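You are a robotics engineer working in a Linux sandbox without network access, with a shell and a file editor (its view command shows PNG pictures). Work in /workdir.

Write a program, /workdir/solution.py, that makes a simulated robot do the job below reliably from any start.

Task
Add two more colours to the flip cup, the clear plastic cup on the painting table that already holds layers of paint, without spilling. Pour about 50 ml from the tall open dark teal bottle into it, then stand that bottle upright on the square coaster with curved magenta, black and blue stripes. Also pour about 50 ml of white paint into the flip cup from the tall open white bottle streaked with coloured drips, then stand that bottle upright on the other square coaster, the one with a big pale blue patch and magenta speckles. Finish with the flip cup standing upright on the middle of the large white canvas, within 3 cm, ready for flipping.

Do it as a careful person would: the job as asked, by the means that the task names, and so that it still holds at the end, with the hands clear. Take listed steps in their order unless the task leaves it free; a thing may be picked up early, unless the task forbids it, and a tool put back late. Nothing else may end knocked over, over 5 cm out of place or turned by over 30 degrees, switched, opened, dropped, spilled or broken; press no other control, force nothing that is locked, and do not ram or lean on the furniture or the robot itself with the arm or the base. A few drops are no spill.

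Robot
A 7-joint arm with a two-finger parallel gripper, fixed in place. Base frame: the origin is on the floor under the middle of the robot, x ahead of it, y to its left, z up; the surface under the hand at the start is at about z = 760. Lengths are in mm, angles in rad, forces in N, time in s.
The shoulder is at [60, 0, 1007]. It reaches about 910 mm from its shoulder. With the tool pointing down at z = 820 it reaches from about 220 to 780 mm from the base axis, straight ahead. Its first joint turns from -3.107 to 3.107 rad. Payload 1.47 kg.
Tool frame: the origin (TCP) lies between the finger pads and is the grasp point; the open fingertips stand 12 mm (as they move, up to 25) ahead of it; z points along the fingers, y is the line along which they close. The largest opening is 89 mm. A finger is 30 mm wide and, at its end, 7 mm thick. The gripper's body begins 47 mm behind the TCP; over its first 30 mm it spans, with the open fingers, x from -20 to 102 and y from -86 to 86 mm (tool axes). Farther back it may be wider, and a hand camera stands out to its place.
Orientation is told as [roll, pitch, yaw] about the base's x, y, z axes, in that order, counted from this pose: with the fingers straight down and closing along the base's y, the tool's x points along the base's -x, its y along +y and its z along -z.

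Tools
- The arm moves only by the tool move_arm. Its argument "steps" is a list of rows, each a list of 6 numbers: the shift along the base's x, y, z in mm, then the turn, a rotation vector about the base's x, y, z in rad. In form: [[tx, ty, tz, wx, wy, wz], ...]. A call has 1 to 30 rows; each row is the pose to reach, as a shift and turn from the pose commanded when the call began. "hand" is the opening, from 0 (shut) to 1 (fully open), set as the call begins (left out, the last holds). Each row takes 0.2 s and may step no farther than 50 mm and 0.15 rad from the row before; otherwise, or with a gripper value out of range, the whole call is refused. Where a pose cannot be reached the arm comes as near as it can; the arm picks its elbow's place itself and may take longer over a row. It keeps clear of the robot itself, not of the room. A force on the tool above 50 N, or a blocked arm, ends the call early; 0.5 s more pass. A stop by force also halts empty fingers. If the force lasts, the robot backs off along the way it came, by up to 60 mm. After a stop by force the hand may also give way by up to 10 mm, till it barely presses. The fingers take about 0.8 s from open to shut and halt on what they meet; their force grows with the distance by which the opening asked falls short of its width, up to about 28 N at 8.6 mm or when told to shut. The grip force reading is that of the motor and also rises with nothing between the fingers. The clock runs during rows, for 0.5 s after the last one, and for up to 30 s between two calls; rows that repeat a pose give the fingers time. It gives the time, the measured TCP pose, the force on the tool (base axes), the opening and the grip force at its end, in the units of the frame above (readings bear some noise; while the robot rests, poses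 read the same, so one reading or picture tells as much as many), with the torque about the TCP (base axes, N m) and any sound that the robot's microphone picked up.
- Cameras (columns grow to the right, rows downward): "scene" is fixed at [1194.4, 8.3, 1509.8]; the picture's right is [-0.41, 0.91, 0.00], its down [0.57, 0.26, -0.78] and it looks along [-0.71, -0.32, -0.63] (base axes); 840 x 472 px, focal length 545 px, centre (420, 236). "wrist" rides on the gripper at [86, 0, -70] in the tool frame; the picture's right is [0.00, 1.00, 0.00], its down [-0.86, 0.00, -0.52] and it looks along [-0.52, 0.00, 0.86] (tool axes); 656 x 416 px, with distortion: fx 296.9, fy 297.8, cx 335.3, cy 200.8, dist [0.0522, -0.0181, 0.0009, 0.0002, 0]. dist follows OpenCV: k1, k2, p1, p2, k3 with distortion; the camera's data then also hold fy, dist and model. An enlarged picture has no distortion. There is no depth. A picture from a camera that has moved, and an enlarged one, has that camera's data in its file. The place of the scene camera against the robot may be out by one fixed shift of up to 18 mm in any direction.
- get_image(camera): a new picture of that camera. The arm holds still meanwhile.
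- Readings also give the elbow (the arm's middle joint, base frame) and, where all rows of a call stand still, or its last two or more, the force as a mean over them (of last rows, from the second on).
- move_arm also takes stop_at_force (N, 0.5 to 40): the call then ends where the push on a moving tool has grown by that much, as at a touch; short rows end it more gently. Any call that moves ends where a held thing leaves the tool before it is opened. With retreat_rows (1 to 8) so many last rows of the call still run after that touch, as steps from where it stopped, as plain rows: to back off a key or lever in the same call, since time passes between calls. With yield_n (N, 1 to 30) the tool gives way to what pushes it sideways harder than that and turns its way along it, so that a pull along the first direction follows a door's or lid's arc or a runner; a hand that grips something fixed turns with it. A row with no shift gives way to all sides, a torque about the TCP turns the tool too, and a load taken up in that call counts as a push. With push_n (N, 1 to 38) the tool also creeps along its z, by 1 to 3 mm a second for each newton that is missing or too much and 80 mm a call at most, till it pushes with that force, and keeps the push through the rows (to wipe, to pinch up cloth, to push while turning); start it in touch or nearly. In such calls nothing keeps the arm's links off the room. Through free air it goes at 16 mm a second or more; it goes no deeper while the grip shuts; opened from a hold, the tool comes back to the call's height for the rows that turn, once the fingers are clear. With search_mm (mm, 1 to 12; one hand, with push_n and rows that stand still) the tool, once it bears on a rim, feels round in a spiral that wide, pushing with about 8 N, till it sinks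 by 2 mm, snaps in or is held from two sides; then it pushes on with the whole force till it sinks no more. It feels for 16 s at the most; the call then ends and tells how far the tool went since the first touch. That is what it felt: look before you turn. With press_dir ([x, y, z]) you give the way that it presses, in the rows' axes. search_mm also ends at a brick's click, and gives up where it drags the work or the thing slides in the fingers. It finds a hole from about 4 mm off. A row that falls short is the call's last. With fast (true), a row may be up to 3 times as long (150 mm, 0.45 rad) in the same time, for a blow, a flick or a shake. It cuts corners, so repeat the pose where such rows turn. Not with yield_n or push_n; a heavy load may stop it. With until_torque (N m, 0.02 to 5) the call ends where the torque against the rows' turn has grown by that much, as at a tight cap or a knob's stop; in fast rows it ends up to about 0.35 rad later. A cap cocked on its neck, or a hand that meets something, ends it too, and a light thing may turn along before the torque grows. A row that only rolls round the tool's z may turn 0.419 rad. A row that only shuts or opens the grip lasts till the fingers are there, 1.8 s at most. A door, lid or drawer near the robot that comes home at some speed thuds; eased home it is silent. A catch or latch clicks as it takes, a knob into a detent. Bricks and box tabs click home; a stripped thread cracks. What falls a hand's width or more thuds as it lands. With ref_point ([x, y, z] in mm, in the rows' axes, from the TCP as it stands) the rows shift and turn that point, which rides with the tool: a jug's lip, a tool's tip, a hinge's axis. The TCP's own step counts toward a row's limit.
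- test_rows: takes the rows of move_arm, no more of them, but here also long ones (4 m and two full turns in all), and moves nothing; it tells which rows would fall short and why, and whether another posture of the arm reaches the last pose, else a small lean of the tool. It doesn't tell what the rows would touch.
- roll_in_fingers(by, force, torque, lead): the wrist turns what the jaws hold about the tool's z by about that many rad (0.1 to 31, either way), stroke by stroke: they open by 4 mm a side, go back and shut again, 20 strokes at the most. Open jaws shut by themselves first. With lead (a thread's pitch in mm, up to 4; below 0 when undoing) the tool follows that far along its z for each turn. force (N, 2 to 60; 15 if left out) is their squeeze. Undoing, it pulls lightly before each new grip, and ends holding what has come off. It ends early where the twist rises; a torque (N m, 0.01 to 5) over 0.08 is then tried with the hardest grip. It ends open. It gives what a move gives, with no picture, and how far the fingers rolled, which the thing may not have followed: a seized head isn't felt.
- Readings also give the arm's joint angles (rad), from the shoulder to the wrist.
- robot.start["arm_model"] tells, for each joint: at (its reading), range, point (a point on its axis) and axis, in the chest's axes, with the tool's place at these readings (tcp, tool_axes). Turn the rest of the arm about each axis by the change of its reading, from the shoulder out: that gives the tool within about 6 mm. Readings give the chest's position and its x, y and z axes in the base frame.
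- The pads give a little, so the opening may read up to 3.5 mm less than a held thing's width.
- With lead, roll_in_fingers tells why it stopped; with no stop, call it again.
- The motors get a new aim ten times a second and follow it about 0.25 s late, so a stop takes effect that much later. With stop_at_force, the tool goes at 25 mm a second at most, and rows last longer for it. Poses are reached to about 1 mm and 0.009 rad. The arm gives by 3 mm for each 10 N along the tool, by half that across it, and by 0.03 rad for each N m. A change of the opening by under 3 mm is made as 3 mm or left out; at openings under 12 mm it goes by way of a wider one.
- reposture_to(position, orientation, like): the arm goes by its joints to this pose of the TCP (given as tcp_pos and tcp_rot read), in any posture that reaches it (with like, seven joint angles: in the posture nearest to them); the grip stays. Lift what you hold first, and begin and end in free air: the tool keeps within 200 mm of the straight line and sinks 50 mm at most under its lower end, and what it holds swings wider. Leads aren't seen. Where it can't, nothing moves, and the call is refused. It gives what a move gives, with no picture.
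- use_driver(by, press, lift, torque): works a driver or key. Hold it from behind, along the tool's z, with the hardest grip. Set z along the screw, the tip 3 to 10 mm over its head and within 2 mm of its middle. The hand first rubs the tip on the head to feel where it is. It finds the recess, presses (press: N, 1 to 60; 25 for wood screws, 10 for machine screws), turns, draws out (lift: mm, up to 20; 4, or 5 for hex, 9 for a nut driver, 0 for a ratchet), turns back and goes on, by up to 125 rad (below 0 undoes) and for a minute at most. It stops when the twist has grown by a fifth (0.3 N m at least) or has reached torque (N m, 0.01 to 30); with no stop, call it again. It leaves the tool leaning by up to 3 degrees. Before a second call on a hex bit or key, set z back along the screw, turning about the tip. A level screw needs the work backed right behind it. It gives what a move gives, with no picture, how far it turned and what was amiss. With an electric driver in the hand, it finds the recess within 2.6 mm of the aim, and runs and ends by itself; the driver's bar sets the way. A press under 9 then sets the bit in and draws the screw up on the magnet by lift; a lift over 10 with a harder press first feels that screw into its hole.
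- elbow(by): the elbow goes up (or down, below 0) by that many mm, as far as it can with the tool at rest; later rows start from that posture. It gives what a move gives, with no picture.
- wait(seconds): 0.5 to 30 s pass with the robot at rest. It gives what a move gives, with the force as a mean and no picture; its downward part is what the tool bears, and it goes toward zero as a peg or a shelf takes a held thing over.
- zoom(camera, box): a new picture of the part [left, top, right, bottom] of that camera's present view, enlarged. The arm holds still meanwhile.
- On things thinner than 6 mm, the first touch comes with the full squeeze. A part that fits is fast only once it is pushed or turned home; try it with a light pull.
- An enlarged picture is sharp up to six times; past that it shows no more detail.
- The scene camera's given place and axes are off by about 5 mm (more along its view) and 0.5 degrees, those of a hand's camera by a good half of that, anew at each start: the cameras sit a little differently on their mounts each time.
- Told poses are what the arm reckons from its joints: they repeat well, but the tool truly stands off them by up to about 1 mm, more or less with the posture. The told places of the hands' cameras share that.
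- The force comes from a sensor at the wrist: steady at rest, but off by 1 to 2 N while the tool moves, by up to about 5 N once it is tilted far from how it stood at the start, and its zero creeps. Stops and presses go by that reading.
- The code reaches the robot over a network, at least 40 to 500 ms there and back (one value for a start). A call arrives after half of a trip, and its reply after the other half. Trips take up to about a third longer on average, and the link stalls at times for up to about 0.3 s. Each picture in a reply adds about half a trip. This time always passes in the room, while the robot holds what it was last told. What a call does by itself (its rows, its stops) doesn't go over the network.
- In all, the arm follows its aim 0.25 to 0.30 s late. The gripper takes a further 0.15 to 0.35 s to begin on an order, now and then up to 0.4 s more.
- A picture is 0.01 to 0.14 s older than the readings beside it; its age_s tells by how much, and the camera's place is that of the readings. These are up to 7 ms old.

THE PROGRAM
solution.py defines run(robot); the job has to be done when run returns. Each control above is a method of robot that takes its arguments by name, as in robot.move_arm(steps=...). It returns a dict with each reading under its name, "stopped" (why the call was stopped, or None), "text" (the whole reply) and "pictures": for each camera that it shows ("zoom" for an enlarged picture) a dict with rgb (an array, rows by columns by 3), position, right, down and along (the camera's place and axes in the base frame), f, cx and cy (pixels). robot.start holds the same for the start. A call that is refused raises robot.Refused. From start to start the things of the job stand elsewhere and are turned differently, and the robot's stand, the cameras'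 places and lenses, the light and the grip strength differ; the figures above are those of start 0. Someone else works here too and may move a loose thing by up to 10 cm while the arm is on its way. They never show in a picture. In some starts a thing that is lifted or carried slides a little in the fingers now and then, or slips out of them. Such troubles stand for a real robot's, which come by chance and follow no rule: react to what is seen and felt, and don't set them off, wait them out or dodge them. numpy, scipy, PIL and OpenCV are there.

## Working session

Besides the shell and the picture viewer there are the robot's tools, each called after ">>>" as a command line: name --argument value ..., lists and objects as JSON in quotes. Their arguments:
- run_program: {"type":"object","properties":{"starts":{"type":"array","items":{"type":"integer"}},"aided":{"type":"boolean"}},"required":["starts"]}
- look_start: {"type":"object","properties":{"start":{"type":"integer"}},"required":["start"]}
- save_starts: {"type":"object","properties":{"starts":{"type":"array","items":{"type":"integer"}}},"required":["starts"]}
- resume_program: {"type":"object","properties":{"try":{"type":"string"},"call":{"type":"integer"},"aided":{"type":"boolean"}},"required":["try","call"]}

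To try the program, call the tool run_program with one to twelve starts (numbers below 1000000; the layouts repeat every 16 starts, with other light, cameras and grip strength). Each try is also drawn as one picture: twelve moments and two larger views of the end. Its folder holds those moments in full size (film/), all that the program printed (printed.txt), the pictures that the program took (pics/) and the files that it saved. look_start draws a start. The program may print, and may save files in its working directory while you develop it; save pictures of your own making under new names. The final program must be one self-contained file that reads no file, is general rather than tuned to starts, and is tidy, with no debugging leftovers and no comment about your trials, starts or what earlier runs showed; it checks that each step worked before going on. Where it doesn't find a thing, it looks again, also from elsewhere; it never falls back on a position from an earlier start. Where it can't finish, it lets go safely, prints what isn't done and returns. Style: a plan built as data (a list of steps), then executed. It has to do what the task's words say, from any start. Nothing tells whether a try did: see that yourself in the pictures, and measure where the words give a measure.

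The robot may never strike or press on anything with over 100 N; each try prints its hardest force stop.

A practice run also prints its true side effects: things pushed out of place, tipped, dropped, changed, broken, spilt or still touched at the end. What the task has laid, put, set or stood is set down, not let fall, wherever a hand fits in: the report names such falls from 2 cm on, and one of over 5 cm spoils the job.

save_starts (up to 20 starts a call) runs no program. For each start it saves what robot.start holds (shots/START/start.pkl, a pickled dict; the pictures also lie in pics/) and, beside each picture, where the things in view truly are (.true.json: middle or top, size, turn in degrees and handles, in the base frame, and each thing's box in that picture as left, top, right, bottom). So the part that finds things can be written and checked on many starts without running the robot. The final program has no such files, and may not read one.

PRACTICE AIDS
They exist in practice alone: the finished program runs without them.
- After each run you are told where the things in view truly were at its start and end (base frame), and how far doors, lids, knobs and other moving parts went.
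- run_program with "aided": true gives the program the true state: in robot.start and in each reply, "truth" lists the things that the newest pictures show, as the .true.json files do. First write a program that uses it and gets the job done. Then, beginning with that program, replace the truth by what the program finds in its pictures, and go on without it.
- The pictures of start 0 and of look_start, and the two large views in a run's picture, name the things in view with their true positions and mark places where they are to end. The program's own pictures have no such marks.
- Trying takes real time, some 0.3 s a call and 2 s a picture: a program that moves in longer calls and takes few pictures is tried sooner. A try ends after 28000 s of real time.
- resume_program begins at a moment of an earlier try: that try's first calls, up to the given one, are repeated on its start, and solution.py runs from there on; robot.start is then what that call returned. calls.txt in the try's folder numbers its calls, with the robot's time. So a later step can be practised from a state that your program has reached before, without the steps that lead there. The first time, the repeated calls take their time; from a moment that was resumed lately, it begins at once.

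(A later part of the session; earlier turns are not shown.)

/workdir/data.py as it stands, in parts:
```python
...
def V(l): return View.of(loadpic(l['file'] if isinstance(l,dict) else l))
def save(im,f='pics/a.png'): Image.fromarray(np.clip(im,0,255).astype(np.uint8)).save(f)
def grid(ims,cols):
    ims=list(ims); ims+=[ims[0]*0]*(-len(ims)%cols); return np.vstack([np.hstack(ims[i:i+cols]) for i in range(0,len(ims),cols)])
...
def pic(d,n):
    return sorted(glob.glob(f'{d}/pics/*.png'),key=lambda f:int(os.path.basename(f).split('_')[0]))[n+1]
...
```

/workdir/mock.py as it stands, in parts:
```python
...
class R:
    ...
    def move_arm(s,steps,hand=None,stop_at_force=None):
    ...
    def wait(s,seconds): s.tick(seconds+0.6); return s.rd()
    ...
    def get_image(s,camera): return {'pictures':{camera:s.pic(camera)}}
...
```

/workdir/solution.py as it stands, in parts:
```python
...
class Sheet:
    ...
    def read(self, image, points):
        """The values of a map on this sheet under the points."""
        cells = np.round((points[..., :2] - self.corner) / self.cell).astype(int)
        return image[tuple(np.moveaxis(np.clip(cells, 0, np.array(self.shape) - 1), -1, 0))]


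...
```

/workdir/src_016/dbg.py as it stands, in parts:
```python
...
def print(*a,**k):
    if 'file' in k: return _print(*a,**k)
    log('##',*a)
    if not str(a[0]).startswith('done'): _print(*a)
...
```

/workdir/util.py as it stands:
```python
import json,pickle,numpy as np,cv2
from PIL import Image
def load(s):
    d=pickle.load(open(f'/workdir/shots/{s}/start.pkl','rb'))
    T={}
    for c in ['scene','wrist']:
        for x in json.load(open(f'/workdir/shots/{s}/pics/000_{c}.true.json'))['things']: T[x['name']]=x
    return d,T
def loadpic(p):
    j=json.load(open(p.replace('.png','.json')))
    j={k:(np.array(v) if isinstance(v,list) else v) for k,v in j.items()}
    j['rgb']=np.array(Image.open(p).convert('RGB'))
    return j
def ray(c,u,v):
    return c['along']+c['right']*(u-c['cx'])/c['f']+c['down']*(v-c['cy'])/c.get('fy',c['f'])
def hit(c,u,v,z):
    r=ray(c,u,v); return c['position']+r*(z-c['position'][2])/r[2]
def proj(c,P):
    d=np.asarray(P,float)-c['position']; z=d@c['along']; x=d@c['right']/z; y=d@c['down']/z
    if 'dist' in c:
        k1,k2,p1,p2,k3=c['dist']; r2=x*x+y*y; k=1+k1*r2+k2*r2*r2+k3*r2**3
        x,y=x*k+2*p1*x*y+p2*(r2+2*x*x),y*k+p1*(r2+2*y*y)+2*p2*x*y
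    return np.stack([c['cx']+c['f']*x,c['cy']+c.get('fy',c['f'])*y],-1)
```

>>> run_program --starts '[72,73,74,75,76,77,78,79,80,81,82,83]' --aided false

```text
start 72: the program ran to its end; ended at 597 s after 289 calls; force stops 0; side effects: none; picture: runs/016_start72/film.png
truly, at the start (base frame, mm): teal paint bottle middle [242.0, -144.0, 882.0], turned -139.0 degrees; flip cup middle [610.0, -107.0, 822.0], turned -97.0 degrees; magenta and black coaster middle [484.0, -217.0, 763.0], turned 12.0 degrees; white paint bottle middle [279.0, -281.0, 882.0], turned 90.0 degrees; pale blue and magenta coaster middle [856.0, -284.0, 763.0], turned -151.0 degrees; large canvas face top [450.0, -600.0, 839.0], turned 90.0 degrees; black paint bottle cap middle [255.0, 85.0, 925.0], turned 90.0 degrees; magenta paint bottle cap middle [260.0, 0.0, 925.0], turned 90.0 degrees; torch gas knob middle [241.0, 200.0, 909.0], turned to 0.0 degrees (shut 0.0, open 120.0); torch igniter middle [215.0, 200.0, 883.0], slid to -0.0 (shut 0.0, open 6.0); pouring medium pump middle [311.0, 400.0, 1004.0], slid to -0.0 (shut 0.0, open 13.0); black paint bottle middle [255.0, 85.0, 845.0], turned 90.0 degrees; butane torch middle [267.0, 200.0, 831.0], turned 90.0 degrees; magenta paint bottle middle [260.0, 0.0, 845.0], turned 90.0 degrees; mixing cup middle [405.0, 265.0, 808.0], turned 90.0 degrees; kitchen scale middle [440.0, 105.0, 769.0], turned 90.0 degrees
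truly, at the end (base frame, mm): teal paint bottle middle [483.0, -219.0, 889.0], turned -67.0 degrees; flip cup middle [448.0, -600.0, 901.0], turned -127.0 degrees; magenta and black coaster middle [484.0, -217.0, 763.0], turned 12.0 degrees; white paint bottle middle [854.0, -286.0, 889.0], turned 167.0 degrees; pale blue and magenta coaster middle [856.0, -284.0, 763.0], turned -151.0 degrees; large canvas middle [450.0, -600.0, 830.0], turned 90.0 degrees; plastic riser middle [292.0, -368.0, 791.0], turned 90.0 degrees
truly, parts that move: torch gas knob turns from 0 (shut) to 120 (open) degrees: 0 at the start, 0 to 0 on the way, 0 at the end; torch igniter slides from 0 (shut) to 6 (open) mm: -0 at the start, -0 to -0 on the way, -0 at the end; pouring medium pump slides from 0 (shut) to 13 (open) mm: -0 at the start, -0 to -0 on the way, -0 at the end; turntable platter turns from 0 (shut) to 360 (open) degrees: 0 at the start, 0 to 0 on the way, 0 at the end; kitchen scale tare button slides from 0 (shut) to 2 (open) mm: -0 at the start, -0 to -0 on the way, -0 at the end
done: survey
done: make room
done: pick teal bottle
the flip cup has gained 47 ml from the teal bottle
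done: pour 50 ml from teal bottle -> flip cup
done: stand teal bottle -> striped coaster
done: pick white bottle
the flip cup has gained 50 ml from the white bottle
done: pour 50 ml from white bottle -> flip cup
done: stand white bottle -> speckled coaster
done: pick flip cup
done: stand flip cup -> canvas
done: inspect teal bottle -> striped coaster
done: inspect white bottle -> speckled coaster
done: inspect flip cup -> canvas

start 73: the program ran to its end; ended at 691 s after 331 calls; force stops 0; side effects: none; picture: runs/016_start73/film.png
truly, at the start (base frame, mm): teal paint bottle middle [126.0, 291.0, 882.0], turned 149.0 degrees; flip cup middle [239.0, 630.0, 822.0], turned -67.0 degrees; magenta and black coaster middle [70.0, 444.0, 763.0], turned 75.0 degrees; white paint bottle middle [253.0, 303.0, 882.0], turned 54.0 degrees; pale blue and magenta coaster middle [96.0, 680.0, 763.0], turned 51.0 degrees; large canvas face top [600.0, 500.0, 839.0], turned 180.0 degrees; magenta paint bottle cap middle [0.0, 310.0, 925.0], turned 180.0 degrees; black paint bottle cap middle [-85.0, 305.0, 925.0], turned 180.0 degrees; magenta paint bottle middle [0.0, 310.0, 845.0], turned 180.0 degrees; teal paint bottle cap middle [181.0, 396.0, 770.0], turned 180.0 degrees; white paint bottle cap middle [261.0, 425.0, 778.0], turned 135.0 degrees; plastic riser middle [368.0, 342.0, 791.0], turned 180.0 degrees; black paint bottle middle [-85.0, 305.0, 845.0], turned 180.0 degrees
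truly, at the end (base frame, mm): teal paint bottle middle [69.0, 442.0, 889.0], turned 79.0 degrees; flip cup middle [597.0, 501.0, 901.0], turned -128.0 degrees; magenta and black coaster middle [70.0, 444.0, 763.0], turned 75.0 degrees; white paint bottle middle [97.0, 679.0, 889.0], turned 77.0 degrees; pale blue and magenta coaster middle [96.0, 680.0, 763.0], turned 51.0 degrees; large canvas middle [600.0, 500.0, 830.0], turned 180.0 degrees; plastic riser middle [368.0, 342.0, 791.0], turned 180.0 degrees
truly, parts that move: torch gas knob turns from 0 (shut) to 120 (open) degrees: 0 at the start, 0 to 0 on the way, 0 at the end; torch igniter slides from 0 (shut) to 6 (open) mm: -0 at the start, -0 to -0 on the way, -0 at the end; pouring medium pump slides from 0 (shut) to 13 (open) mm: -0 at the start, -0 to -0 on the way, -0 at the end; turntable platter turns from 0 (shut) to 360 (open) degrees: 0 at the start, 0 to 0 on the way, 0 at the end; kitchen scale tare button slides from 0 (shut) to 2 (open) mm: -0 at the start, -0 to -0 on the way, -0 at the end
done: survey
done: make room
done: pick flip cup
done: stand flip cup -> clear spot
done: pick teal bottle
the flip cup has gained 49 ml from the teal bottle
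done: pour 50 ml from teal bottle -> flip cup
done: stand teal bottle -> striped coaster
done: pick white bottle
the flip cup has gained 51 ml from the white bottle
done: pour 50 ml from white bottle -> flip cup
done: stand white bottle -> speckled coaster
done: pick flip cup
done: stand flip cup -> canvas
done: inspect teal bottle -> striped coaster
done: inspect white bottle -> speckled coaster
done: inspect flip cup -> canvas

start 74: the program ran to its end; ended at 552 s after 272 calls; force stops 0; side effects: none; picture: runs/016_start74/film.png
truly, at the start (base frame, mm): teal paint bottle middle [24.0, 405.0, 882.0], turned -104.0 degrees; flip cup middle [200.0, 530.0, 822.0], turned 180.0 degrees; magenta and black coaster middle [45.0, 530.0, 763.0], turned -98.0 degrees; white paint bottle middle [232.0, 329.0, 882.0], turned 180.0 degrees; pale blue and magenta coaster middle [61.0, 851.0, 763.0], turned 7.0 degrees; large canvas face top [550.0, 500.0, 839.0], turned 180.0 degrees; magenta paint bottle cap middle [-50.0, 310.0, 925.0], turned 180.0 degrees; black paint bottle cap middle [-135.0, 305.0, 925.0], turned 180.0 degrees; torch gas knob middle [-250.0, 291.0, 909.0], turned to 0.0 degrees (shut 0.0, open 120.0); magenta paint bottle middle [-50.0, 310.0, 845.0], turned 180.0 degrees; black paint bottle middle [-135.0, 305.0, 845.0], turned 180.0 degrees; torch igniter middle [-250.0, 265.0, 883.0], slid to -0.0 (shut 0.0, open 6.0); kitchen scale middle [-155.0, 490.0, 769.0], turned 180.0 degrees; butane torch middle [-250.0, 317.0, 831.0], turned 180.0 degrees; pouring medium pump middle [-450.0, 361.0, 1004.0], slid to -0.0 (shut 0.0, open 13.0); kitchen scale tare button middle [-210.0, 576.0, 779.0], slid to -0.0 (shut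 0.0, open 2.0)
truly, at the end (base frame, mm): teal paint bottle middle [46.0, 531.0, 889.0], turned -139.0 degrees; flip cup middle [544.0, 503.0, 901.0], turned 151.0 degrees; magenta and black coaster middle [45.0, 530.0, 763.0], turned -98.0 degrees; white paint bottle middle [63.0, 847.0, 889.0], turned 166.0 degrees; pale blue and magenta coaster middle [61.0, 851.0, 763.0], turned 7.0 degrees; large canvas middle [550.0, 500.0, 830.0], turned 180.0 degrees; plastic riser middle [318.0, 342.0, 791.0], turned 180.0 degrees
truly, parts that move: torch gas knob turns from 0 (shut) to 120 (open) degrees: 0 at the start, 0 to 0 on the way, 0 at the end; torch igniter slides from 0 (shut) to 6 (open) mm: -0 at the start, -0 to -0 on the way, -0 at the end; pouring medium pump slides from 0 (shut) to 13 (open) mm: -0 at the start, -0 to -0 on the way, -0 at the end; kitchen scale tare button slides from 0 (shut) to 2 (open) mm: -0 at the start, -0 to -0 on the way, -0 at the end; turntable platter turns from 0 (shut) to 360 (open) degrees: 0 at the start, 0 to 0 on the way, 0 at the end
done: survey
done: make room
done: pick teal bottle
the flip cup has gained 45 ml from the teal bottle
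done: pour 50 ml from teal bottle -> flip cup
done: stand teal bottle -> striped coaster
done: pick white bottle
the flip cup has gained 49 ml from the white bottle
done: pour 50 ml from white bottle -> flip cup
done: stand white bottle -> speckled coaster
done: pick flip cup
done: stand flip cup -> canvas
done: inspect teal bottle -> striped coaster
done: inspect white bottle -> speckled coaster
done: inspect flip cup -> canvas

start 75: the program ran to its end; ended at 940 s after 421 calls; force stops 0; side effects: none; picture: runs/016_start75/film.png
truly, at the start (base frame, mm): teal paint bottle middle [159.0, 303.0, 882.0], turned -131.0 degrees; flip cup middle [188.0, 675.0, 822.0], turned 45.0 degrees; magenta and black coaster middle [97.0, 511.0, 763.0], turned -55.0 degrees; white paint bottle middle [281.0, 329.0, 882.0], turned -180.0 degrees; pale blue and magenta coaster middle [119.0, 846.0, 763.0], turned -49.0 degrees; large canvas face top [600.0, 500.0, 839.0], turned 180.0 degrees; plastic riser middle [368.0, 342.0, 791.0], turned 180.0 degrees; white paint bottle cap middle [261.0, 425.0, 778.0], turned 135.0 degrees; magenta paint bottle cap middle [0.0, 310.0, 925.0], turned 180.0 degrees; teal paint bottle cap middle [180.0, 396.0, 770.0], turned 180.0 degrees; large canvas middle [600.0, 500.0, 830.0], turned 180.0 degrees; grey paint bottle cap middle [395.0, 771.0, 978.0], turned 180.0 degrees
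truly, at the end (base frame, mm): teal paint bottle middle [94.0, 512.0, 889.0], turned -97.0 degrees; flip cup middle [596.0, 505.0, 901.0], turned -2.0 degrees; magenta and black coaster middle [97.0, 511.0, 763.0], turned -55.0 degrees; white paint bottle middle [118.0, 844.0, 889.0], turned 149.0 degrees; pale blue and magenta coaster middle [119.0, 846.0, 763.0], turned -49.0 degrees; large canvas face top [600.0, 500.0, 839.0], turned 180.0 degrees; large canvas middle [600.0, 500.0, 830.0], turned 180.0 degrees; plastic riser middle [368.0, 342.0, 791.0], turned 180.0 degrees
truly, parts that move: torch gas knob turns from 0 (shut) to 120 (open) degrees: 0 at the start, 0 to 0 on the way, 0 at the end; torch igniter slides from 0 (shut) to 6 (open) mm: -0 at the start, -0 to -0 on the way, -0 at the end; pouring medium pump slides from 0 (shut) to 13 (open) mm: -0 at the start, -0 to -0 on the way, -0 at the end; turntable platter turns from 0 (shut) to 360 (open) degrees: 0 at the start, 0 to 0 on the way, 0 at the end; kitchen scale tare button slides from 0 (shut) to 2 (open) mm: -0 at the start, -0 to -0 on the way, -0 at the end
done: survey
done: make room
done: pick flip cup
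done: stand flip cup -> clear spot
done: pick teal bottle
the flip cup has gained 46 ml from the teal bottle
done: pour 50 ml from teal bottle -> flip cup
done: stand teal bottle -> striped coaster
done: pick white bottle
failed: pour 50 ml from white bottle -> flip cup: the arm did not get there: fell short
done: survey
done: make room
done: pick white bottle
the flip cup has gained 51 ml from the white bottle
done: pour 50 ml from white bottle -> flip cup
done: stand white bottle -> speckled coaster
done: pick flip cup
done: stand flip cup -> canvas
done: inspect teal bottle -> striped coaster
done: inspect white bottle -> speckled coaster
done: inspect flip cup -> canvas

start 76: the program did not end by itself; ended at 57 s after 56 calls; force stops 0; side effects: none; picture: runs/016_start76/film.png
truly, at the start (base frame, mm): teal paint bottle middle [173.0, 297.0, 882.0], turned -159.0 degrees; flip cup middle [199.0, 528.0, 822.0], turned 89.0 degrees; magenta and black coaster middle [54.0, 440.0, 763.0], turned -87.0 degrees; white paint bottle middle [281.0, 329.0, 882.0], turned -180.0 degrees; pale blue and magenta coaster middle [130.0, 699.0, 763.0], turned 120.0 degrees; large canvas face top [600.0, 500.0, 839.0], turned 180.0 degrees; magenta paint bottle cap middle [0.0, 310.0, 925.0], turned 180.0 degrees; white paint bottle cap middle [261.0, 425.0, 778.0], turned 135.0 degrees; black paint bottle cap middle [-85.0, 305.0, 925.0], turned 180.0 degrees; plastic riser middle [368.0, 342.0, 791.0], turned 180.0 degrees; teal paint bottle cap middle [180.0, 396.0, 770.0], turned 180.0 degrees; magenta paint bottle middle [0.0, 310.0, 845.0], turned -180.0 degrees
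truly, at the end (base frame, mm): teal paint bottle middle [173.0, 297.0, 882.0], turned -159.0 degrees; flip cup middle [199.0, 528.0, 822.0], turned 89.0 degrees; magenta and black coaster middle [54.0, 440.0, 763.0], turned -87.0 degrees; white paint bottle middle [281.0, 329.0, 882.0], turned -180.0 degrees; pale blue and magenta coaster middle [130.0, 699.0, 763.0], turned 120.0 degrees; large canvas face top [600.0, 500.0, 839.0], turned 180.0 degrees
truly, parts that move: torch gas knob turns from 0 (shut) to 120 (open) degrees: 0 at the start, 0 to 0 on the way, 0 at the end; torch igniter slides from 0 (shut) to 6 (open) mm: -0 at the start, -0 to -0 on the way, -0 at the end; kitchen scale tare button slides from 0 (shut) to 2 (open) mm: -0 at the start, -0 to -0 on the way, -0 at the end

start 77: the program ran to its end; ended at 758 s after 333 calls; force stops 0; side effects: none; picture: runs/016_start77/film.png
truly, at the start (base frame, mm): teal paint bottle middle [134.0, 296.0, 882.0], turned -23.0 degrees; flip cup middle [256.0, 638.0, 822.0], turned -60.0 degrees; magenta and black coaster middle [117.0, 557.0, 763.0], turned 15.0 degrees; white paint bottle middle [282.0, 329.0, 882.0], turned 180.0 degrees; pale blue and magenta coaster middle [94.0, 726.0, 763.0], turned -138.0 degrees; large canvas face top [600.0, 500.0, 839.0], turned 180.0 degrees; black paint bottle cap middle [-85.0, 305.0, 925.0], turned 180.0 degrees; magenta paint bottle cap middle [0.0, 310.0, 925.0], turned 180.0 degrees; torch gas knob middle [-200.0, 291.0, 909.0], turned to 0.0 degrees (shut 0.0, open 120.0); black paint bottle middle [-85.0, 305.0, 845.0], turned 180.0 degrees; magenta paint bottle middle [0.0, 310.0, 845.0], turned 180.0 degrees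; pouring medium pump middle [-400.0, 361.0, 1004.0], slid to -0.0 (shut 0.0, open 13.0); butane torch middle [-200.0, 317.0, 831.0], turned 180.0 degrees; kitchen scale middle [-105.0, 490.0, 769.0], turned 180.0 degrees; mixing cup middle [-265.0, 455.0, 808.0], turned 180.0 degrees; kitchen scale tare button middle [-160.0, 576.0, 779.0], slid to -0.0 (shut 0.0, open 2.0)
truly, at the end (base frame, mm): teal paint bottle middle [120.0, 555.0, 889.0], turned -101.0 degrees; flip cup middle [604.0, 494.0, 901.0], turned -52.0 degrees; magenta and black coaster middle [117.0, 557.0, 763.0], turned 15.0 degrees; white paint bottle middle [89.0, 728.0, 889.0], turned -160.0 degrees; pale blue and magenta coaster middle [94.0, 726.0, 763.0], turned -138.0 degrees; large canvas middle [600.0, 500.0, 830.0], turned 180.0 degrees; plastic riser middle [368.0, 342.0, 791.0], turned 180.0 degrees
truly, parts that move: torch gas knob turns from 0 (shut) to 120 (open) degrees: 0 at the start, 0 to 0 on the way, 0 at the end; pouring medium pump slides from 0 (shut) to 13 (open) mm: -0 at the start, -0 to -0 on the way, -0 at the end; kitchen scale tare button slides from 0 (shut) to 2 (open) mm: -0 at the start, -0 to -0 on the way, -0 at the end; torch igniter slides from 0 (shut) to 6 (open) mm: -0 at the start, -0 to -0 on the way, -0 at the end; turntable platter turns from 0 (shut) to 360 (open) degrees: 0 at the start, 0 to 0 on the way, 0 at the end
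done: survey
done: make room
done: pick flip cup
done: stand flip cup -> clear spot
done: pick teal bottle
the flip cup has gained 46 ml from the teal bottle
done: pour 50 ml from teal bottle -> flip cup
done: stand teal bottle -> striped coaster
done: pick white bottle
the flip cup has gained 51 ml from the white bottle
done: pour 50 ml from white bottle -> flip cup
done: stand white bottle -> speckled coaster
done: pick flip cup
done: stand flip cup -> canvas
done: inspect teal bottle -> striped coaster
done: inspect white bottle -> speckled coaster
done: inspect flip cup -> canvas

start 78: the program ran to its end; ended at 798 s after 380 calls; force stops 0; side effects: none; picture: runs/016_start78/film.png
truly, at the start (base frame, mm): teal paint bottle middle [114.0, 290.0, 882.0], turned -171.0 degrees; flip cup middle [278.0, 646.0, 822.0], turned -120.0 degrees; magenta and black coaster middle [109.0, 597.0, 763.0], turned 31.0 degrees; white paint bottle middle [281.0, 329.0, 882.0], turned -180.0 degrees; pale blue and magenta coaster middle [155.0, 811.0, 763.0], turned 151.0 degrees; large canvas face top [600.0, 500.0, 839.0], turned 180.0 degrees; magenta paint bottle cap middle [0.0, 310.0, 925.0], turned 180.0 degrees; plastic riser middle [368.0, 342.0, 791.0], turned 180.0 degrees
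truly, at the end (base frame, mm): teal paint bottle middle [109.0, 597.0, 889.0], turned 97.0 degrees; flip cup middle [595.0, 503.0, 901.0], turned -132.0 degrees; magenta and black coaster middle [109.0, 597.0, 763.0], turned 31.0 degrees; white paint bottle middle [153.0, 814.0, 889.0], turned 178.0 degrees; pale blue and magenta coaster middle [155.0, 811.0, 763.0], turned 151.0 degrees; large canvas middle [600.0, 500.0, 830.0], turned 180.0 degrees; plastic riser middle [368.0, 342.0, 791.0], turned 180.0 degrees
truly, parts that move: torch gas knob turns from 0 (shut) to 120 (open) degrees: 0 at the start, 0 to 0 on the way, 0 at the end; torch igniter slides from 0 (shut) to 6 (open) mm: -0 at the start, -0 to -0 on the way, -0 at the end; kitchen scale tare button slides from 0 (shut) to 2 (open) mm: -0 at the start, -0 to -0 on the way, -0 at the end
done: survey
done: make room
done: pick teal bottle
the flip cup has gained 47 ml from the teal bottle
done: pour 50 ml from teal bottle -> flip cup
failed: stand teal bottle -> striped coaster: the teal bottle stands 29 mm off the middle of the striped coaster
done: survey
done: make room
done: pick teal bottle
done: stand teal bottle -> striped coaster
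done: pick white bottle
the flip cup has gained 53 ml from the white bottle
done: pour 50 ml from white bottle -> flip cup
done: stand white bottle -> speckled coaster
done: pick flip cup
done: stand flip cup -> canvas
done: inspect teal bottle -> striped coaster
done: inspect white bottle -> speckled coaster
done: inspect flip cup -> canvas

start 79: the program ran to its end; ended at 650 s after 296 calls; force stops 0; side effects: none; picture: runs/016_start79/film.png
truly, at the start (base frame, mm): teal paint bottle middle [109.0, 297.0, 882.0], turned -2.0 degrees; flip cup middle [238.0, 542.0, 822.0], turned 13.0 degrees; magenta and black coaster middle [108.0, 492.0, 763.0], turned -97.0 degrees; white paint bottle middle [281.0, 329.0, 882.0], turned -180.0 degrees; pale blue and magenta coaster middle [260.0, 760.0, 763.0], turned -122.0 degrees; large canvas face top [600.0, 500.0, 839.0], turned 180.0 degrees; plastic riser middle [368.0, 342.0, 791.0], turned 180.0 degrees; magenta paint bottle cap middle [0.0, 310.0, 925.0], turned 180.0 degrees; white paint bottle cap middle [261.0, 425.0, 778.0], turned 135.0 degrees
truly, at the end (base frame, mm): teal paint bottle middle [114.0, 491.0, 889.0], turned -56.0 degrees; flip cup middle [597.0, 504.0, 901.0], turned -13.0 degrees; magenta and black coaster middle [108.0, 492.0, 763.0], turned -97.0 degrees; white paint bottle middle [261.0, 762.0, 889.0], turned 120.0 degrees; pale blue and magenta coaster middle [260.0, 760.0, 763.0], turned -122.0 degrees; large canvas face top [600.0, 500.0, 839.0], turned 180.0 degrees; large canvas middle [600.0, 500.0, 830.0], turned 180.0 degrees; plastic riser middle [368.0, 342.0, 791.0], turned 180.0 degrees
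truly, parts that move: torch gas knob turns from 0 (shut) to 120 (open) degrees: 0 at the start, 0 to 0 on the way, 0 at the end; torch igniter slides from 0 (shut) to 6 (open) mm: -0 at the start, -0 to -0 on the way, -0 at the end
done: survey
done: make room
done: pick teal bottle
the flip cup has gained 45 ml from the teal bottle
done: pour 50 ml from teal bottle -> flip cup
done: stand teal bottle -> striped coaster
done: pick white bottle
the flip cup has gained 52 ml from the white bottle
done: pour 50 ml from white bottle -> flip cup
done: stand white bottle -> speckled coaster
done: pick flip cup
done: stand flip cup -> canvas
done: inspect teal bottle -> striped coaster
done: inspect white bottle -> speckled coaster
done: inspect flip cup -> canvas

start 80: the program ran to its end; ended at 832 s after 387 calls; force stops 0; side effects: none; picture: runs/016_start80/film.png
truly, at the start (base frame, mm): teal paint bottle middle [264.0, -143.0, 882.0], turned 3.0 degrees; flip cup middle [513.0, -279.0, 822.0], turned -119.0 degrees; magenta and black coaster middle [502.0, -83.0, 763.0], turned -144.0 degrees; white paint bottle middle [279.0, -281.0, 882.0], turned 90.0 degrees; pale blue and magenta coaster middle [795.0, -289.0, 763.0], turned -163.0 degrees; large canvas face top [450.0, -600.0, 839.0], turned 90.0 degrees; plastic riser middle [292.0, -368.0, 791.0], turned 90.0 degrees; magenta paint bottle cap middle [260.0, 0.0, 925.0], turned 90.0 degrees; white paint bottle cap middle [376.0, -260.0, 778.0], turned 45.0 degrees
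truly, at the end (base frame, mm): teal paint bottle middle [502.0, -82.0, 889.0], turned 36.0 degrees; flip cup middle [453.0, -600.0, 901.0], turned -145.0 degrees; magenta and black coaster middle [502.0, -83.0, 763.0], turned -144.0 degrees; white paint bottle middle [795.0, -287.0, 889.0], turned 1.0 degrees; pale blue and magenta coaster middle [795.0, -289.0, 763.0], turned -163.0 degrees; large canvas face top [450.0, -600.0, 839.0], turned 90.0 degrees; large canvas middle [450.0, -600.0, 830.0], turned 90.0 degrees; plastic riser middle [292.0, -368.0, 791.0], turned 90.0 degrees
truly, parts that move: torch gas knob turns from 0 (shut) to 120 (open) degrees: 0 at the start, 0 to 0 on the way, 0 at the end; torch igniter slides from 0 (shut) to 6 (open) mm: -0 at the start, -0 to -0 on the way, -0 at the end
done: survey
done: make room
done: pick teal bottle
the flip cup has gained 56 ml from the teal bottle
done: pour 50 ml from teal bottle -> flip cup
done: stand teal bottle -> striped coaster
done: pick white bottle
failed: pour 50 ml from white bottle -> flip cup: the controller broke the call off; the robot may have moved
done: survey
done: make room
done: pick white bottle
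the flip cup has gained 52 ml from the white bottle
done: pour 50 ml from white bottle -> flip cup
done: stand white bottle -> speckled coaster
done: pick flip cup
done: stand flip cup -> canvas
done: inspect teal bottle -> striped coaster
done: inspect white bottle -> speckled coaster
done: inspect flip cup -> canvas

start 81: the program ran to its end; ended at 671 s after 324 calls; force stops 0; side effects: flip cup broken; picture: runs/016_start81/film.png
truly, at the start (base frame, mm): teal paint bottle middle [149.0, 298.0, 882.0], turned -78.0 degrees; flip cup middle [280.0, 626.0, 822.0], turned 161.0 degrees; magenta and black coaster middle [138.0, 577.0, 763.0], turned -152.0 degrees; white paint bottle middle [332.0, 329.0, 882.0], turned 180.0 degrees; pale blue and magenta coaster middle [188.0, 804.0, 763.0], turned -172.0 degrees; large canvas face top [650.0, 500.0, 839.0], turned 180.0 degrees; magenta paint bottle cap middle [50.0, 310.0, 925.0], turned 180.0 degrees
truly, at the end (base frame, mm): teal paint bottle middle [139.0, 577.0, 889.0], turned -154.0 degrees; flip cup middle [651.0, 500.0, 901.0], turned 121.0 degrees; magenta and black coaster middle [138.0, 577.0, 763.0], turned -152.0 degrees; white paint bottle middle [191.0, 797.0, 889.0], turned 153.0 degrees; pale blue and magenta coaster middle [188.0, 804.0, 763.0], turned -172.0 degrees; large canvas face top [650.0, 500.0, 839.0], turned 180.0 degrees; large canvas middle [650.0, 500.0, 830.0], turned 180.0 degrees; plastic riser middle [418.0, 342.0, 791.0], turned 180.0 degrees
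truly, parts that move: torch gas knob turns from 0 (shut) to 120 (open) degrees: 0 at the start, 0 to 0 on the way, 0 at the end; torch igniter slides from 0 (shut) to 6 (open) mm: -0 at the start, -0 to -0 on the way, -0 at the end; pouring medium pump slides from 0 (shut) to 13 (open) mm: -0 at the start, -0 to -0 on the way, -0 at the end; kitchen scale tare button slides from 0 (shut) to 2 (open) mm: -0 at the start, -0 to -0 on the way, -0 at the end; turntable platter turns from 0 (shut) to 360 (open) degrees: 0 at the start, 0 to 0 on the way, 0 at the end
done: survey
done: make room
done: pick flip cup
done: stand flip cup -> clear spot
done: pick teal bottle
the flip cup has gained 51 ml from the teal bottle
done: pour 50 ml from teal bottle -> flip cup
done: stand teal bottle -> striped coaster
done: pick white bottle
the flip cup has gained 48 ml from the white bottle
done: pour 50 ml from white bottle -> flip cup
done: stand white bottle -> speckled coaster
done: pick flip cup
done: stand flip cup -> canvas
done: inspect teal bottle -> striped coaster
done: inspect white bottle -> speckled coaster
done: inspect flip cup -> canvas

start 82: the program ran to its end; ended at 725 s after 370 calls; force stops 0; side effects: none; picture: runs/016_start82/film.png
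truly, at the start (base frame, mm): teal paint bottle middle [184.0, 309.0, 882.0], turned 180.0 degrees; flip cup middle [262.0, 554.0, 822.0], turned -36.0 degrees; magenta and black coaster middle [86.0, 530.0, 763.0], turned 6.0 degrees; white paint bottle middle [282.0, 329.0, 882.0], turned 180.0 degrees; pale blue and magenta coaster middle [153.0, 829.0, 763.0], turned -143.0 degrees; large canvas face top [600.0, 500.0, 839.0], turned 180.0 degrees; plastic riser middle [368.0, 342.0, 791.0], turned 180.0 degrees; magenta paint bottle cap middle [0.0, 310.0, 925.0], turned 180.0 degrees; white paint bottle cap middle [261.0, 425.0, 778.0], turned 135.0 degrees; teal paint bottle cap middle [181.0, 396.0, 770.0], turned 180.0 degrees
truly, at the end (base frame, mm): teal paint bottle middle [85.0, 529.0, 889.0], turned -140.0 degrees; flip cup middle [597.0, 502.0, 901.0], turned -55.0 degrees; magenta and black coaster middle [86.0, 530.0, 763.0], turned 6.0 degrees; white paint bottle middle [155.0, 829.0, 889.0], turned 124.0 degrees; pale blue and magenta coaster middle [153.0, 829.0, 763.0], turned -143.0 degrees; large canvas middle [600.0, 500.0, 830.0], turned 180.0 degrees; plastic riser middle [368.0, 342.0, 791.0], turned 180.0 degrees
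truly, parts that move: torch gas knob turns from 0 (shut) to 120 (open) degrees: 0 at the start, 0 to 0 on the way, 0 at the end; torch igniter slides from 0 (shut) to 6 (open) mm: -0 at the start, -0 to -0 on the way, -0 at the end; pouring medium pump slides from 0 (shut) to 13 (open) mm: -0 at the start, -0 to -0 on the way, -0 at the end; kitchen scale tare button slides from 0 (shut) to 2 (open) mm: -0 at the start, -0 to -0 on the way, -0 at the end; turntable platter turns from 0 (shut) to 360 (open) degrees: 0 at the start, 0 to 0 on the way, 0 at the end
done: survey
done: make room
done: pick teal bottle
the flip cup has gained 50 ml from the teal bottle
done: pour 50 ml from teal bottle -> flip cup
done: stand teal bottle -> striped coaster
done: pick white bottle
failed: pour 50 ml from white bottle -> flip cup: the controller broke the call off; the robot may have moved
done: survey
done: make room
done: pick white bottle
the flip cup has gained 48 ml from the white bottle
done: pour 50 ml from white bottle -> flip cup
done: stand white bottle -> speckled coaster
done: pick flip cup
done: stand flip cup -> canvas
done: inspect teal bottle -> striped coaster
done: inspect white bottle -> speckled coaster
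done: inspect flip cup -> canvas

start 83: the program ran to its end; ended at 594 s after 265 calls; force stops 0; side effects: none; picture: runs/016_start83/film.png
truly, at the start (base frame, mm): teal paint bottle middle [5.0, 392.0, 882.0], turned -91.0 degrees; flip cup middle [236.0, 541.0, 822.0], turned -71.0 degrees; magenta and black coaster middle [39.0, 589.0, 763.0], turned 100.0 degrees; white paint bottle middle [232.0, 329.0, 882.0], turned 180.0 degrees; pale blue and magenta coaster middle [202.0, 692.0, 763.0], turned -62.0 degrees; large canvas face top [550.0, 500.0, 839.0], turned 180.0 degrees; magenta paint bottle cap middle [-50.0, 310.0, 925.0], turned 180.0 degrees; black paint bottle cap middle [-135.0, 305.0, 925.0], turned 180.0 degrees; magenta paint bottle middle [-50.0, 310.0, 845.0], turned 180.0 degrees; teal paint bottle cap middle [131.0, 396.0, 770.0], turned 180.0 degrees; black paint bottle middle [-135.0, 305.0, 845.0], turned 180.0 degrees; white paint bottle cap middle [211.0, 425.0, 778.0], turned 135.0 degrees; torch gas knob middle [-250.0, 291.0, 909.0], turned to 0.0 degrees (shut 0.0, open 120.0)
truly, at the end (base frame, mm): teal paint bottle middle [38.0, 588.0, 889.0], turned -121.0 degrees; flip cup middle [545.0, 502.0, 901.0], turned -119.0 degrees; magenta and black coaster middle [39.0, 589.0, 763.0], turned 100.0 degrees; white paint bottle middle [200.0, 692.0, 889.0], turned 154.0 degrees; pale blue and magenta coaster middle [202.0, 692.0, 763.0], turned -62.0 degrees; large canvas face top [550.0, 500.0, 839.0], turned 180.0 degrees; large canvas middle [550.0, 500.0, 830.0], turned 180.0 degrees; plastic riser middle [318.0, 342.0, 791.0], turned 180.0 degrees
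truly, parts that move: torch gas knob turns from 0 (shut) to 120 (open) degrees: 0 at the start, 0 to 0 on the way, 0 at the end; torch igniter slides from 0 (shut) to 6 (open) mm: -0 at the start, -0 to -0 on the way, -0 at the end; kitchen scale tare button slides from 0 (shut) to 2 (open) mm: -0 at the start, -0 to -0 on the way, -0 at the end; pouring medium pump slides from 0 (shut) to 13 (open) mm: -0 at the start, -0 to -0 on the way, -0 at the end
done: survey
done: make room
done: pick teal bottle
the flip cup has gained 46 ml from the teal bottle
done: pour 50 ml from teal bottle -> flip cup
done: stand teal bottle -> striped coaster
done: pick white bottle
the flip cup has gained 47 ml from the white bottle
done: pour 50 ml from white bottle -> flip cup
done: stand white bottle -> speckled coaster
done: pick flip cup
done: stand flip cup -> canvas
done: inspect teal bottle -> striped coaster
done: inspect white bottle -> speckled coaster
done: inspect flip cup -> canvas
```

```bash
cd /workdir; ls -la --time-style=full-iso runs/016_start76 | head; cat runs/016_start76/printed.txt | tail -20; tail -8 runs/016_start76/calls.txt; ls runs/016_start76/pics | tail -4; for s in 72 73 74 75 76 77 78 79 80 81 82 83; do stat -c '%y' runs/016_start$s/calls.txt | cut -c12-19; done | xargs; free -g; cat /sys/fs/cgroup/memory.max /sys/fs/cgroup/memory.peak /sys/fs/cgroup/memory.events 2>/dev/null; dmesg 2>/dev/null | tail -5
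```

```text
total 1544
drwxr-xr-x  4 agent agent    4096 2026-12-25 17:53:49.790422459 +0000 .
drwxr-xr-x 71 agent agent    4096 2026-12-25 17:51:40.042422459 +0000 ..
-rw-r--r--  1 agent agent    1150 1970-01-01 00:00:00.000000000 +0000 calls.txt
drwxr-xr-x  2 agent agent    4096 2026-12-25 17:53:49.094422459 +0000 film
-rw-r--r--  1 agent agent 1468581 1970-01-01 00:00:00.000000000 +0000 film.png
drwxr-xr-x  2 agent agent    4096 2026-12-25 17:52:44.524258344 +0000 pics
-rw-r--r--  1 agent agent       0 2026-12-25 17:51:15.832660244 +0000 printed.txt
-rw-r--r--  1 agent agent   86466 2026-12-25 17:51:15.175187822 +0000 solution.py
49 51.8 s reposture_to
50 51.8 s get_image
51 53.5 s move_arm
52 53.5 s get_image
53 55.7 s reposture_to
54 55.8 s get_image
55 57.4 s move_arm
56 57.4 s get_image
064_wrist.json
064_wrist.png
066_wrist.json
066_wrist.png
00:00:00 00:00:00 00:00:00 00:00:00 00:00:00 00:00:00 00:00:00 00:00:00 00:00:00 00:00:00 00:00:00 00:00:00
               total        used        free      shared  buff/cache   available
Mem:               3           0           3           0           0           3
Swap:              0           0           0
```

View /workdir/runs/016_start81/film.png

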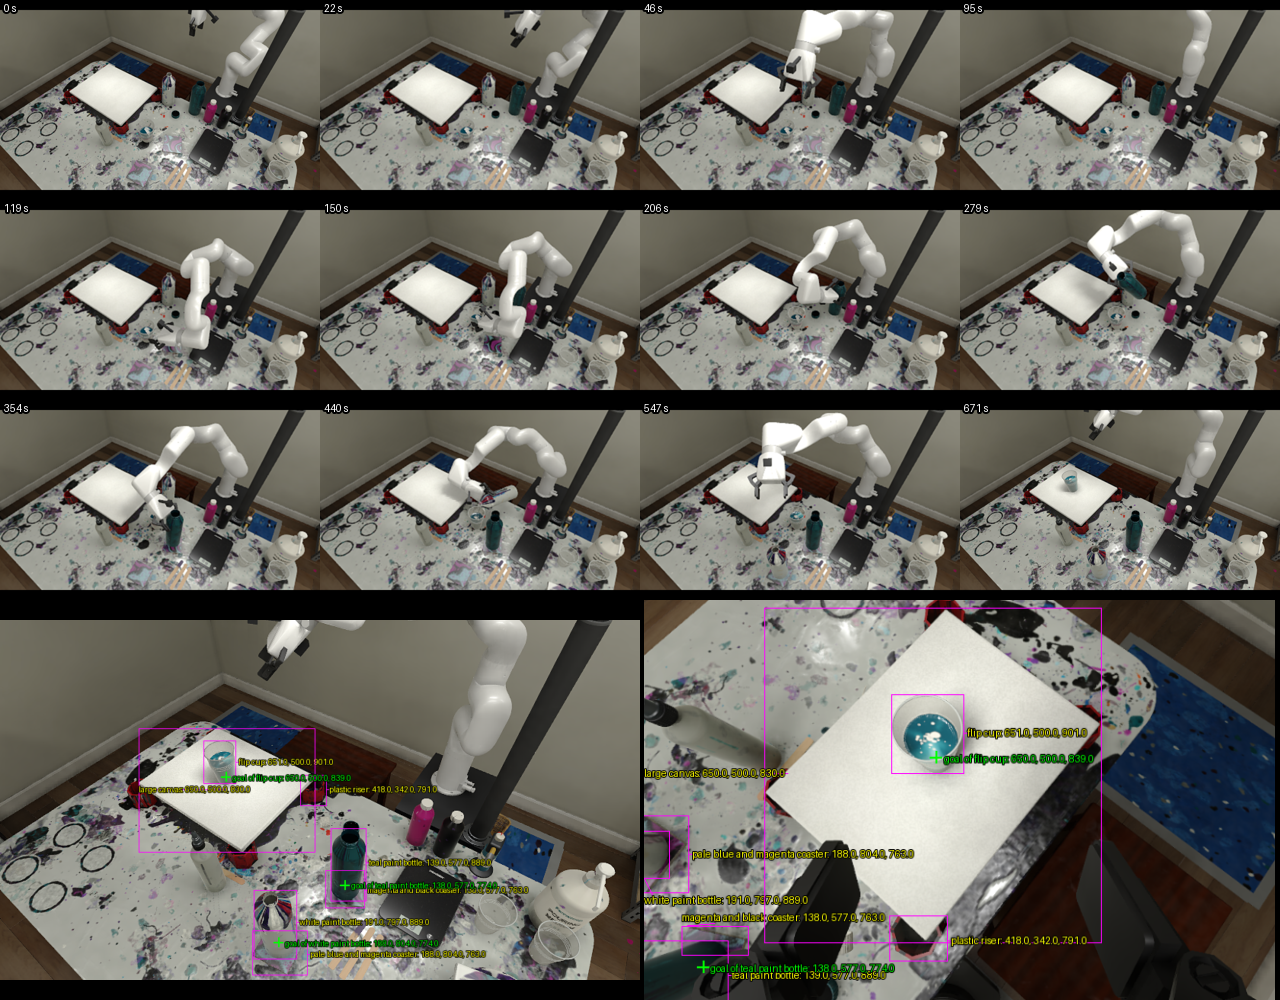

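```bash
cd /workdir; for s in runs/015_* runs/014_*; do awk '/plan \[.pick/{n=$0} /closed/{ if (n ~ /flip/) print FILENAME, $4,$5,$6,$7,$8 }' $s/log.txt; done | cut -c6-; python - <<'E'
import glob,re
for d in sorted(glob.glob('/workdir/runs/016_*')):
    L=[l.split() for l in open(d+'/calls.txt') if l[0].isdigit()]
    out=[]
    for i,l in enumerate(L):
        if l[3]=='wait' and 0.9<float(l[1])-float(L[i-1][1])<1.9 and L[i-1][3]=='move_arm' and L[i+1][3]=='move_arm':
            j=i+1; ds=[]
            while L[j][3]=='move_arm': ds.append('%.1f'%(float(L[j][1])-float(L[j-1][1]))); j+=1
            out.append('#%s %s'%(l[0],'+'.join(ds)))
    print(d[-2:],' | '.join(out))
E
head -5 runs/016_start81/calls.txt
```

```text
015_start64/log.txt 74.0 10.0 [-0.3, -0.2, 1.0]
015_start65/log.txt 74.0 12.0 [-0.8, 0.8, 2.7]
015_start65/log.txt 74.4 12.7 [-0.6, 0.2, 2.7]
015_start67/log.txt 73.9 13.5 [-0.4, -0.1, 4.0]
015_start68/log.txt 73.6 12.3 [-2.3, 1.0, 2.5]
015_start68/log.txt 73.2 12.3 [-0.9, 0.5, 3.5]
015_start69/log.txt 73.5 12.5 [-0.2, -1.1, 0.2]
015_start69/log.txt 73.5 13.3 [0.1, -1.3, 0.0]
015_start70/log.txt 73.6 13.1 [1.1, 0.7, 0.0]
015_start71/log.txt 73.4 12.6 [2.4, -0.2, 1.6]
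014_start56/log.txt 74.9 12.3 [0.0, -0.8, 0.6]
014_start57/log.txt 73.9 12.4 [-1.1, -0.6, 4.0]
014_start57/log.txt 75.6 9.1 [0.0, -1.0, 2.1]
014_start58/log.txt 72.4 11.8 [0.9, -1.2, -0.5]
014_start59/log.txt 74.0 10.7 [-0.7, -0.5, 1.3]
014_start59/log.txt 74.0 10.7 [-0.5, -0.4, 2.7]
014_start60/log.txt 75.2 9.6 [0.6, -0.2, 0.1]
014_start61/log.txt 73.2 11.8 [-1.0, 1.0, 2.2]
014_start61/log.txt 74.1 12.1 [-1.0, -1.0, 1.1]
014_start62/log.txt 73.9 11.2 [1.0, -0.3, 0.2]
014_start63/log.txt 74.5 12.6 [0.4, -0.6, 2.4]
72 #74 2.7 | #168 2.9 | #245 2.1+1.7+2.2+1.9
73 #71 2.1+1.6+2.1+1.8 | #116 2.9 | #202 2.7 | #288 1.8+1.7+2.2+1.9
74 #68 2.6 | #152 2.8 | #229 2.0+1.8+1.8+2.0
75 #73 2.2+2.2+2.3+2.2 | #125 3.0 | #203 3.1 | #305 3.0 | #373 2.2+1.8+2.6+2.3
76 
77 #72 2.2+2.1+1.8+2.1 | #117 2.9 | #194 3.0 | #289 2.2+1.8+2.0
78 #72 2.7 | #212 3.0 | #251 2.7 | #337 2.1+1.9+1.9+2.1
79 #73 3.0 | #158 2.9 | #253 2.3+1.7+2.1+2.1
80 #73 2.9 | #160 2.7 | #255 2.9 | #342 2.1+1.7+1.9+1.9
81 #74 2.0+1.7+2.0+1.9 | #119 2.8 | #203 2.7 | #280 2.1+2.5+2.4+1.9+2.0
82 #70 2.8 | #157 2.6 | #250 2.7 | #327 2.1+2.0+2.0
83 #68 2.8 | #143 3.1 | #222 2.3+2.6+2.3+2.4
1 2.0 s reposture_to
2 3.9 s reposture_to
3 4.0 s get_image
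4 5.7 s move_arm
5 6.0 s get_image
```

```bash
cd /workdir; sed -n 278,290p runs/016_start81/calls.txt; cat > probe.py <<'E'
WIDTHS=[79,76,73,70,67]
def run(robot):
    print(robot.start['gripper_width'],robot.start['tcp_pos'])
    for w in WIDTHS:
        r=robot.move_arm(steps=[[0]*6]*5,hand=w/89); a=(r['gripper_width'],r['grasp_force'])
        r=robot.wait(seconds=1); print(w,a,(r['gripper_width'],r['grasp_force']),r['wrist_force'],r.get('sound'),r.get('sounds'))
    print(r['text'])
    robot.get_image(camera='wrist')
    robot.move_arm(steps=[[0]*6]*5,hand=1)
    robot.get_image(camera='wrist')
E
cp probe.py solution.py; cat > t38.py <<'E'
exec(open('data.py').read())
def at(d,call):
    n=sum(l.split()[3] in('get_image','zoom') for l in open(d+'/calls.txt') if l[0].isdigit() and int(l.split()[0])<=call); return n
if __name__=='__main__':
    d='runs/016_start81'; a=at(d,74); b=at(d,280); ims=[V(pic(d,k)).image[:416] for k in (a,a+1,a+2,b,b+1,b+2)]
    save(cv2.resize(grid(ims,3),None,fx=.75,fy=.75,interpolation=cv2.INTER_AREA),'pics/f5.png')
E
python t38.py
```

```text
278 577.0 s get_image
279 581.5 s move_arm
280 583.1 s wait
281 585.2 s move_arm
282 587.7 s move_arm
283 590.1 s move_arm
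284 592.0 s move_arm
285 594.0 s move_arm
286 594.2 s get_image
287 596.1 s move_arm
288 597.8 s wait
289 597.9 s get_image
290 598.7 s get_image
```

View /workdir/pics/f5.png

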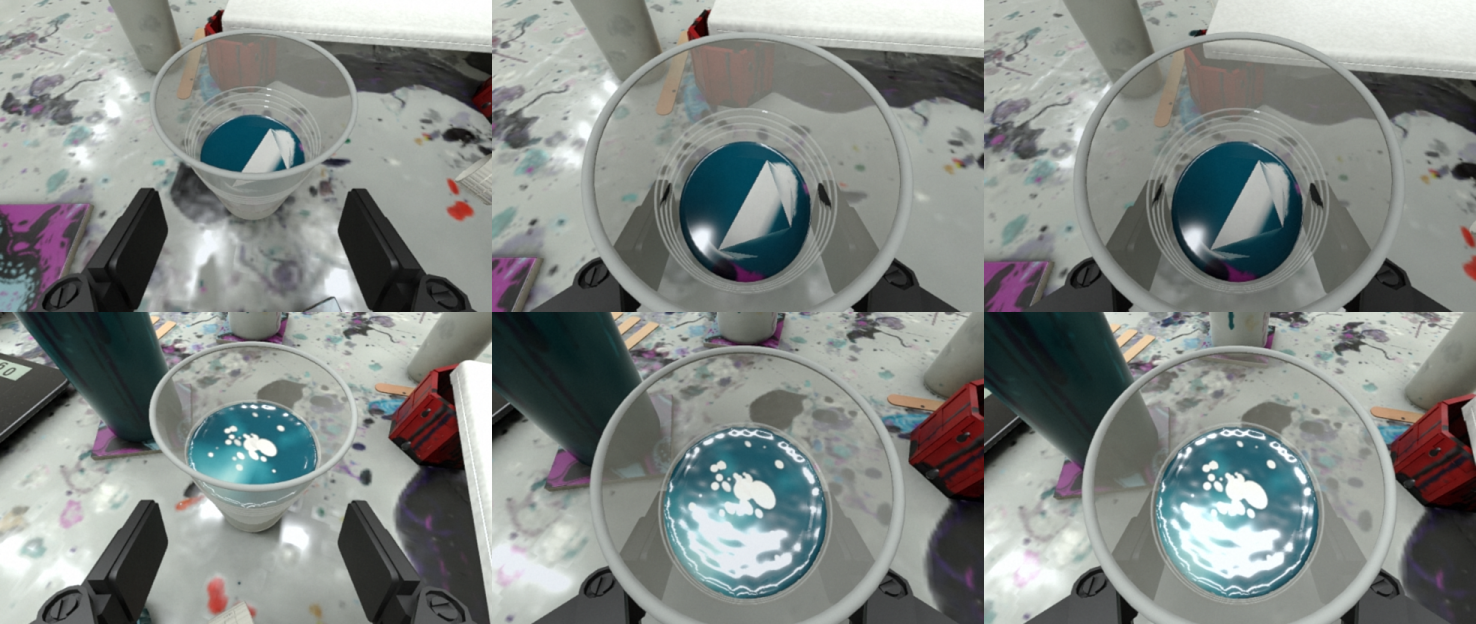

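>>> resume_program --try "016_start81" --call 74

```text
start 81: the program ran to its end; ended at 145 s after 13 calls; force stops 0; side effects: none; picture: runs/017_start81/film.png
truly, at the start (base frame, mm): teal paint bottle middle [149.0, 298.0, 882.0], turned -78.0 degrees; flip cup middle [280.0, 626.0, 822.0], turned 161.0 degrees; magenta and black coaster middle [138.0, 577.0, 763.0], turned -152.0 degrees; white paint bottle middle [332.0, 329.0, 882.0], turned 180.0 degrees; pale blue and magenta coaster middle [188.0, 804.0, 763.0], turned -172.0 degrees; large canvas face top [650.0, 500.0, 839.0], turned 180.0 degrees; magenta paint bottle cap middle [50.0, 310.0, 925.0], turned 180.0 degrees
truly, at the end (base frame, mm): teal paint bottle middle [149.0, 298.0, 882.0], turned -78.0 degrees; flip cup middle [284.0, 627.0, 822.0], turned 161.0 degrees; magenta and black coaster middle [138.0, 577.0, 763.0], turned -152.0 degrees; white paint bottle middle [332.0, 329.0, 882.0], turned 180.0 degrees; pale blue and magenta coaster middle [188.0, 804.0, 763.0], turned -172.0 degrees; large canvas face top [650.0, 500.0, 839.0], turned 180.0 degrees; plastic riser middle [445.0, 661.0, 791.0], turned 180.0 degrees; white paint bottle cap middle [311.0, 425.0, 778.0], turned 135.0 degrees; orange stained stir stick middle [456.0, 732.0, 761.0], turned -175.0 degrees; grey paint bottle middle [446.0, 771.0, 861.0], turned 180.0 degrees; purple coated stir stick middle [50.0, 700.0, 761.0], turned -94.0 degrees; teal paint bottle cap middle [231.0, 396.0, 770.0], turned 180.0 degrees; clean stir stick middle [20.0, 704.0, 761.0], turned -91.0 degrees; grey paint bottle cap middle [446.0, 771.0, 978.0], turned 180.0 degrees; clean stir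 stick middle [-10.0, 708.0, 761.0], turned -88.0 degrees; plastic riser middle [418.0, 342.0, 791.0], turned 180.0 degrees
truly, parts that move: torch gas knob turns from 0 (shut) to 120 (open) degrees: 0 at the start, 0 to 0 on the way, 0 at the end; pouring medium pump slides from 0 (shut) to 13 (open) mm: -0 at the start, -0 to -0 on the way, -0 at the end; kitchen scale tare button slides from 0 (shut) to 2 (open) mm: -0 at the start, -0 to -0 on the way, -0 at the end; turntable platter turns from 0 (shut) to 360 (open) degrees: 0 at the start, 0 to 0 on the way, 0 at the end
88.8 [267.6, 624.3, 828.3]
79 (78.9, 0.0) (78.9, 0.1) [-1.6, 0.2, 1.2] None None
76 (76.6, 3.8) (76.6, 3.7) [-2.0, 0.3, 1.7] None None
73 (74.2, 8.5) (74.2, 8.5) [-2.0, 0.4, 1.9] None None
70 (72.9, 11.4) (72.9, 11.8) [-2.3, 0.2, 1.7] None None
67 (69.6, 10.3) (69.6, 9.8) [-1.9, -0.1, 4.0] None None
clock: 142.4
tcp_pos: [266.9, 624.4, 829.1]
tcp_rot: [0.007, 1.101, -2.998]
wrist_force: [-1.9, -0.1, 4.0]
mean force: [-1.87, -0.15, 4.07]
moment: [-0.11, 0.08, -0.11]
gripper_width: 69.6
grasp_force: 9.8
joint angles: [1.0, 0.965, 0.773, 1.573, -1.792, 1.543, 2.272]
elbow: [171.0, 241.0, 1142.9]
chest position: [-0.2, -0.1, 1007.0]
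chest axes: [[1.0, 0.0, 0.0], [0.0, 1.0, 0.0001], [0.0, -0.0001, 1.0]]
```

```bash
cd /workdir; cat > probe.py <<'E'
import numpy as np
WIDTHS=[79,76,73,70,67,64,61,58,55]; AHEAD=8
def run(robot):
    d=np.array([13.,2,0]); d*=AHEAD/np.linalg.norm(d)
    robot.move_arm(steps=[[*d/2,0,0,0],[*d,0,0,0]])
    for w in WIDTHS:
        r=robot.move_arm(steps=[[0]*6]*5,hand=w/89); a=(r['gripper_width'],r['grasp_force']); t=r['text']
        r=robot.wait(seconds=1); print(w,a,(r['gripper_width'],r['grasp_force']),r['wrist_force'],[l for l in (t+r['text']).splitlines() if 'sound' in l or 'hear' in l or 'micro' in l])
    robot.get_image(camera='wrist')
    robot.move_arm(steps=[[0]*6]*5,hand=1)
E
cp probe.py solution.py
```

```text
(no output)
```

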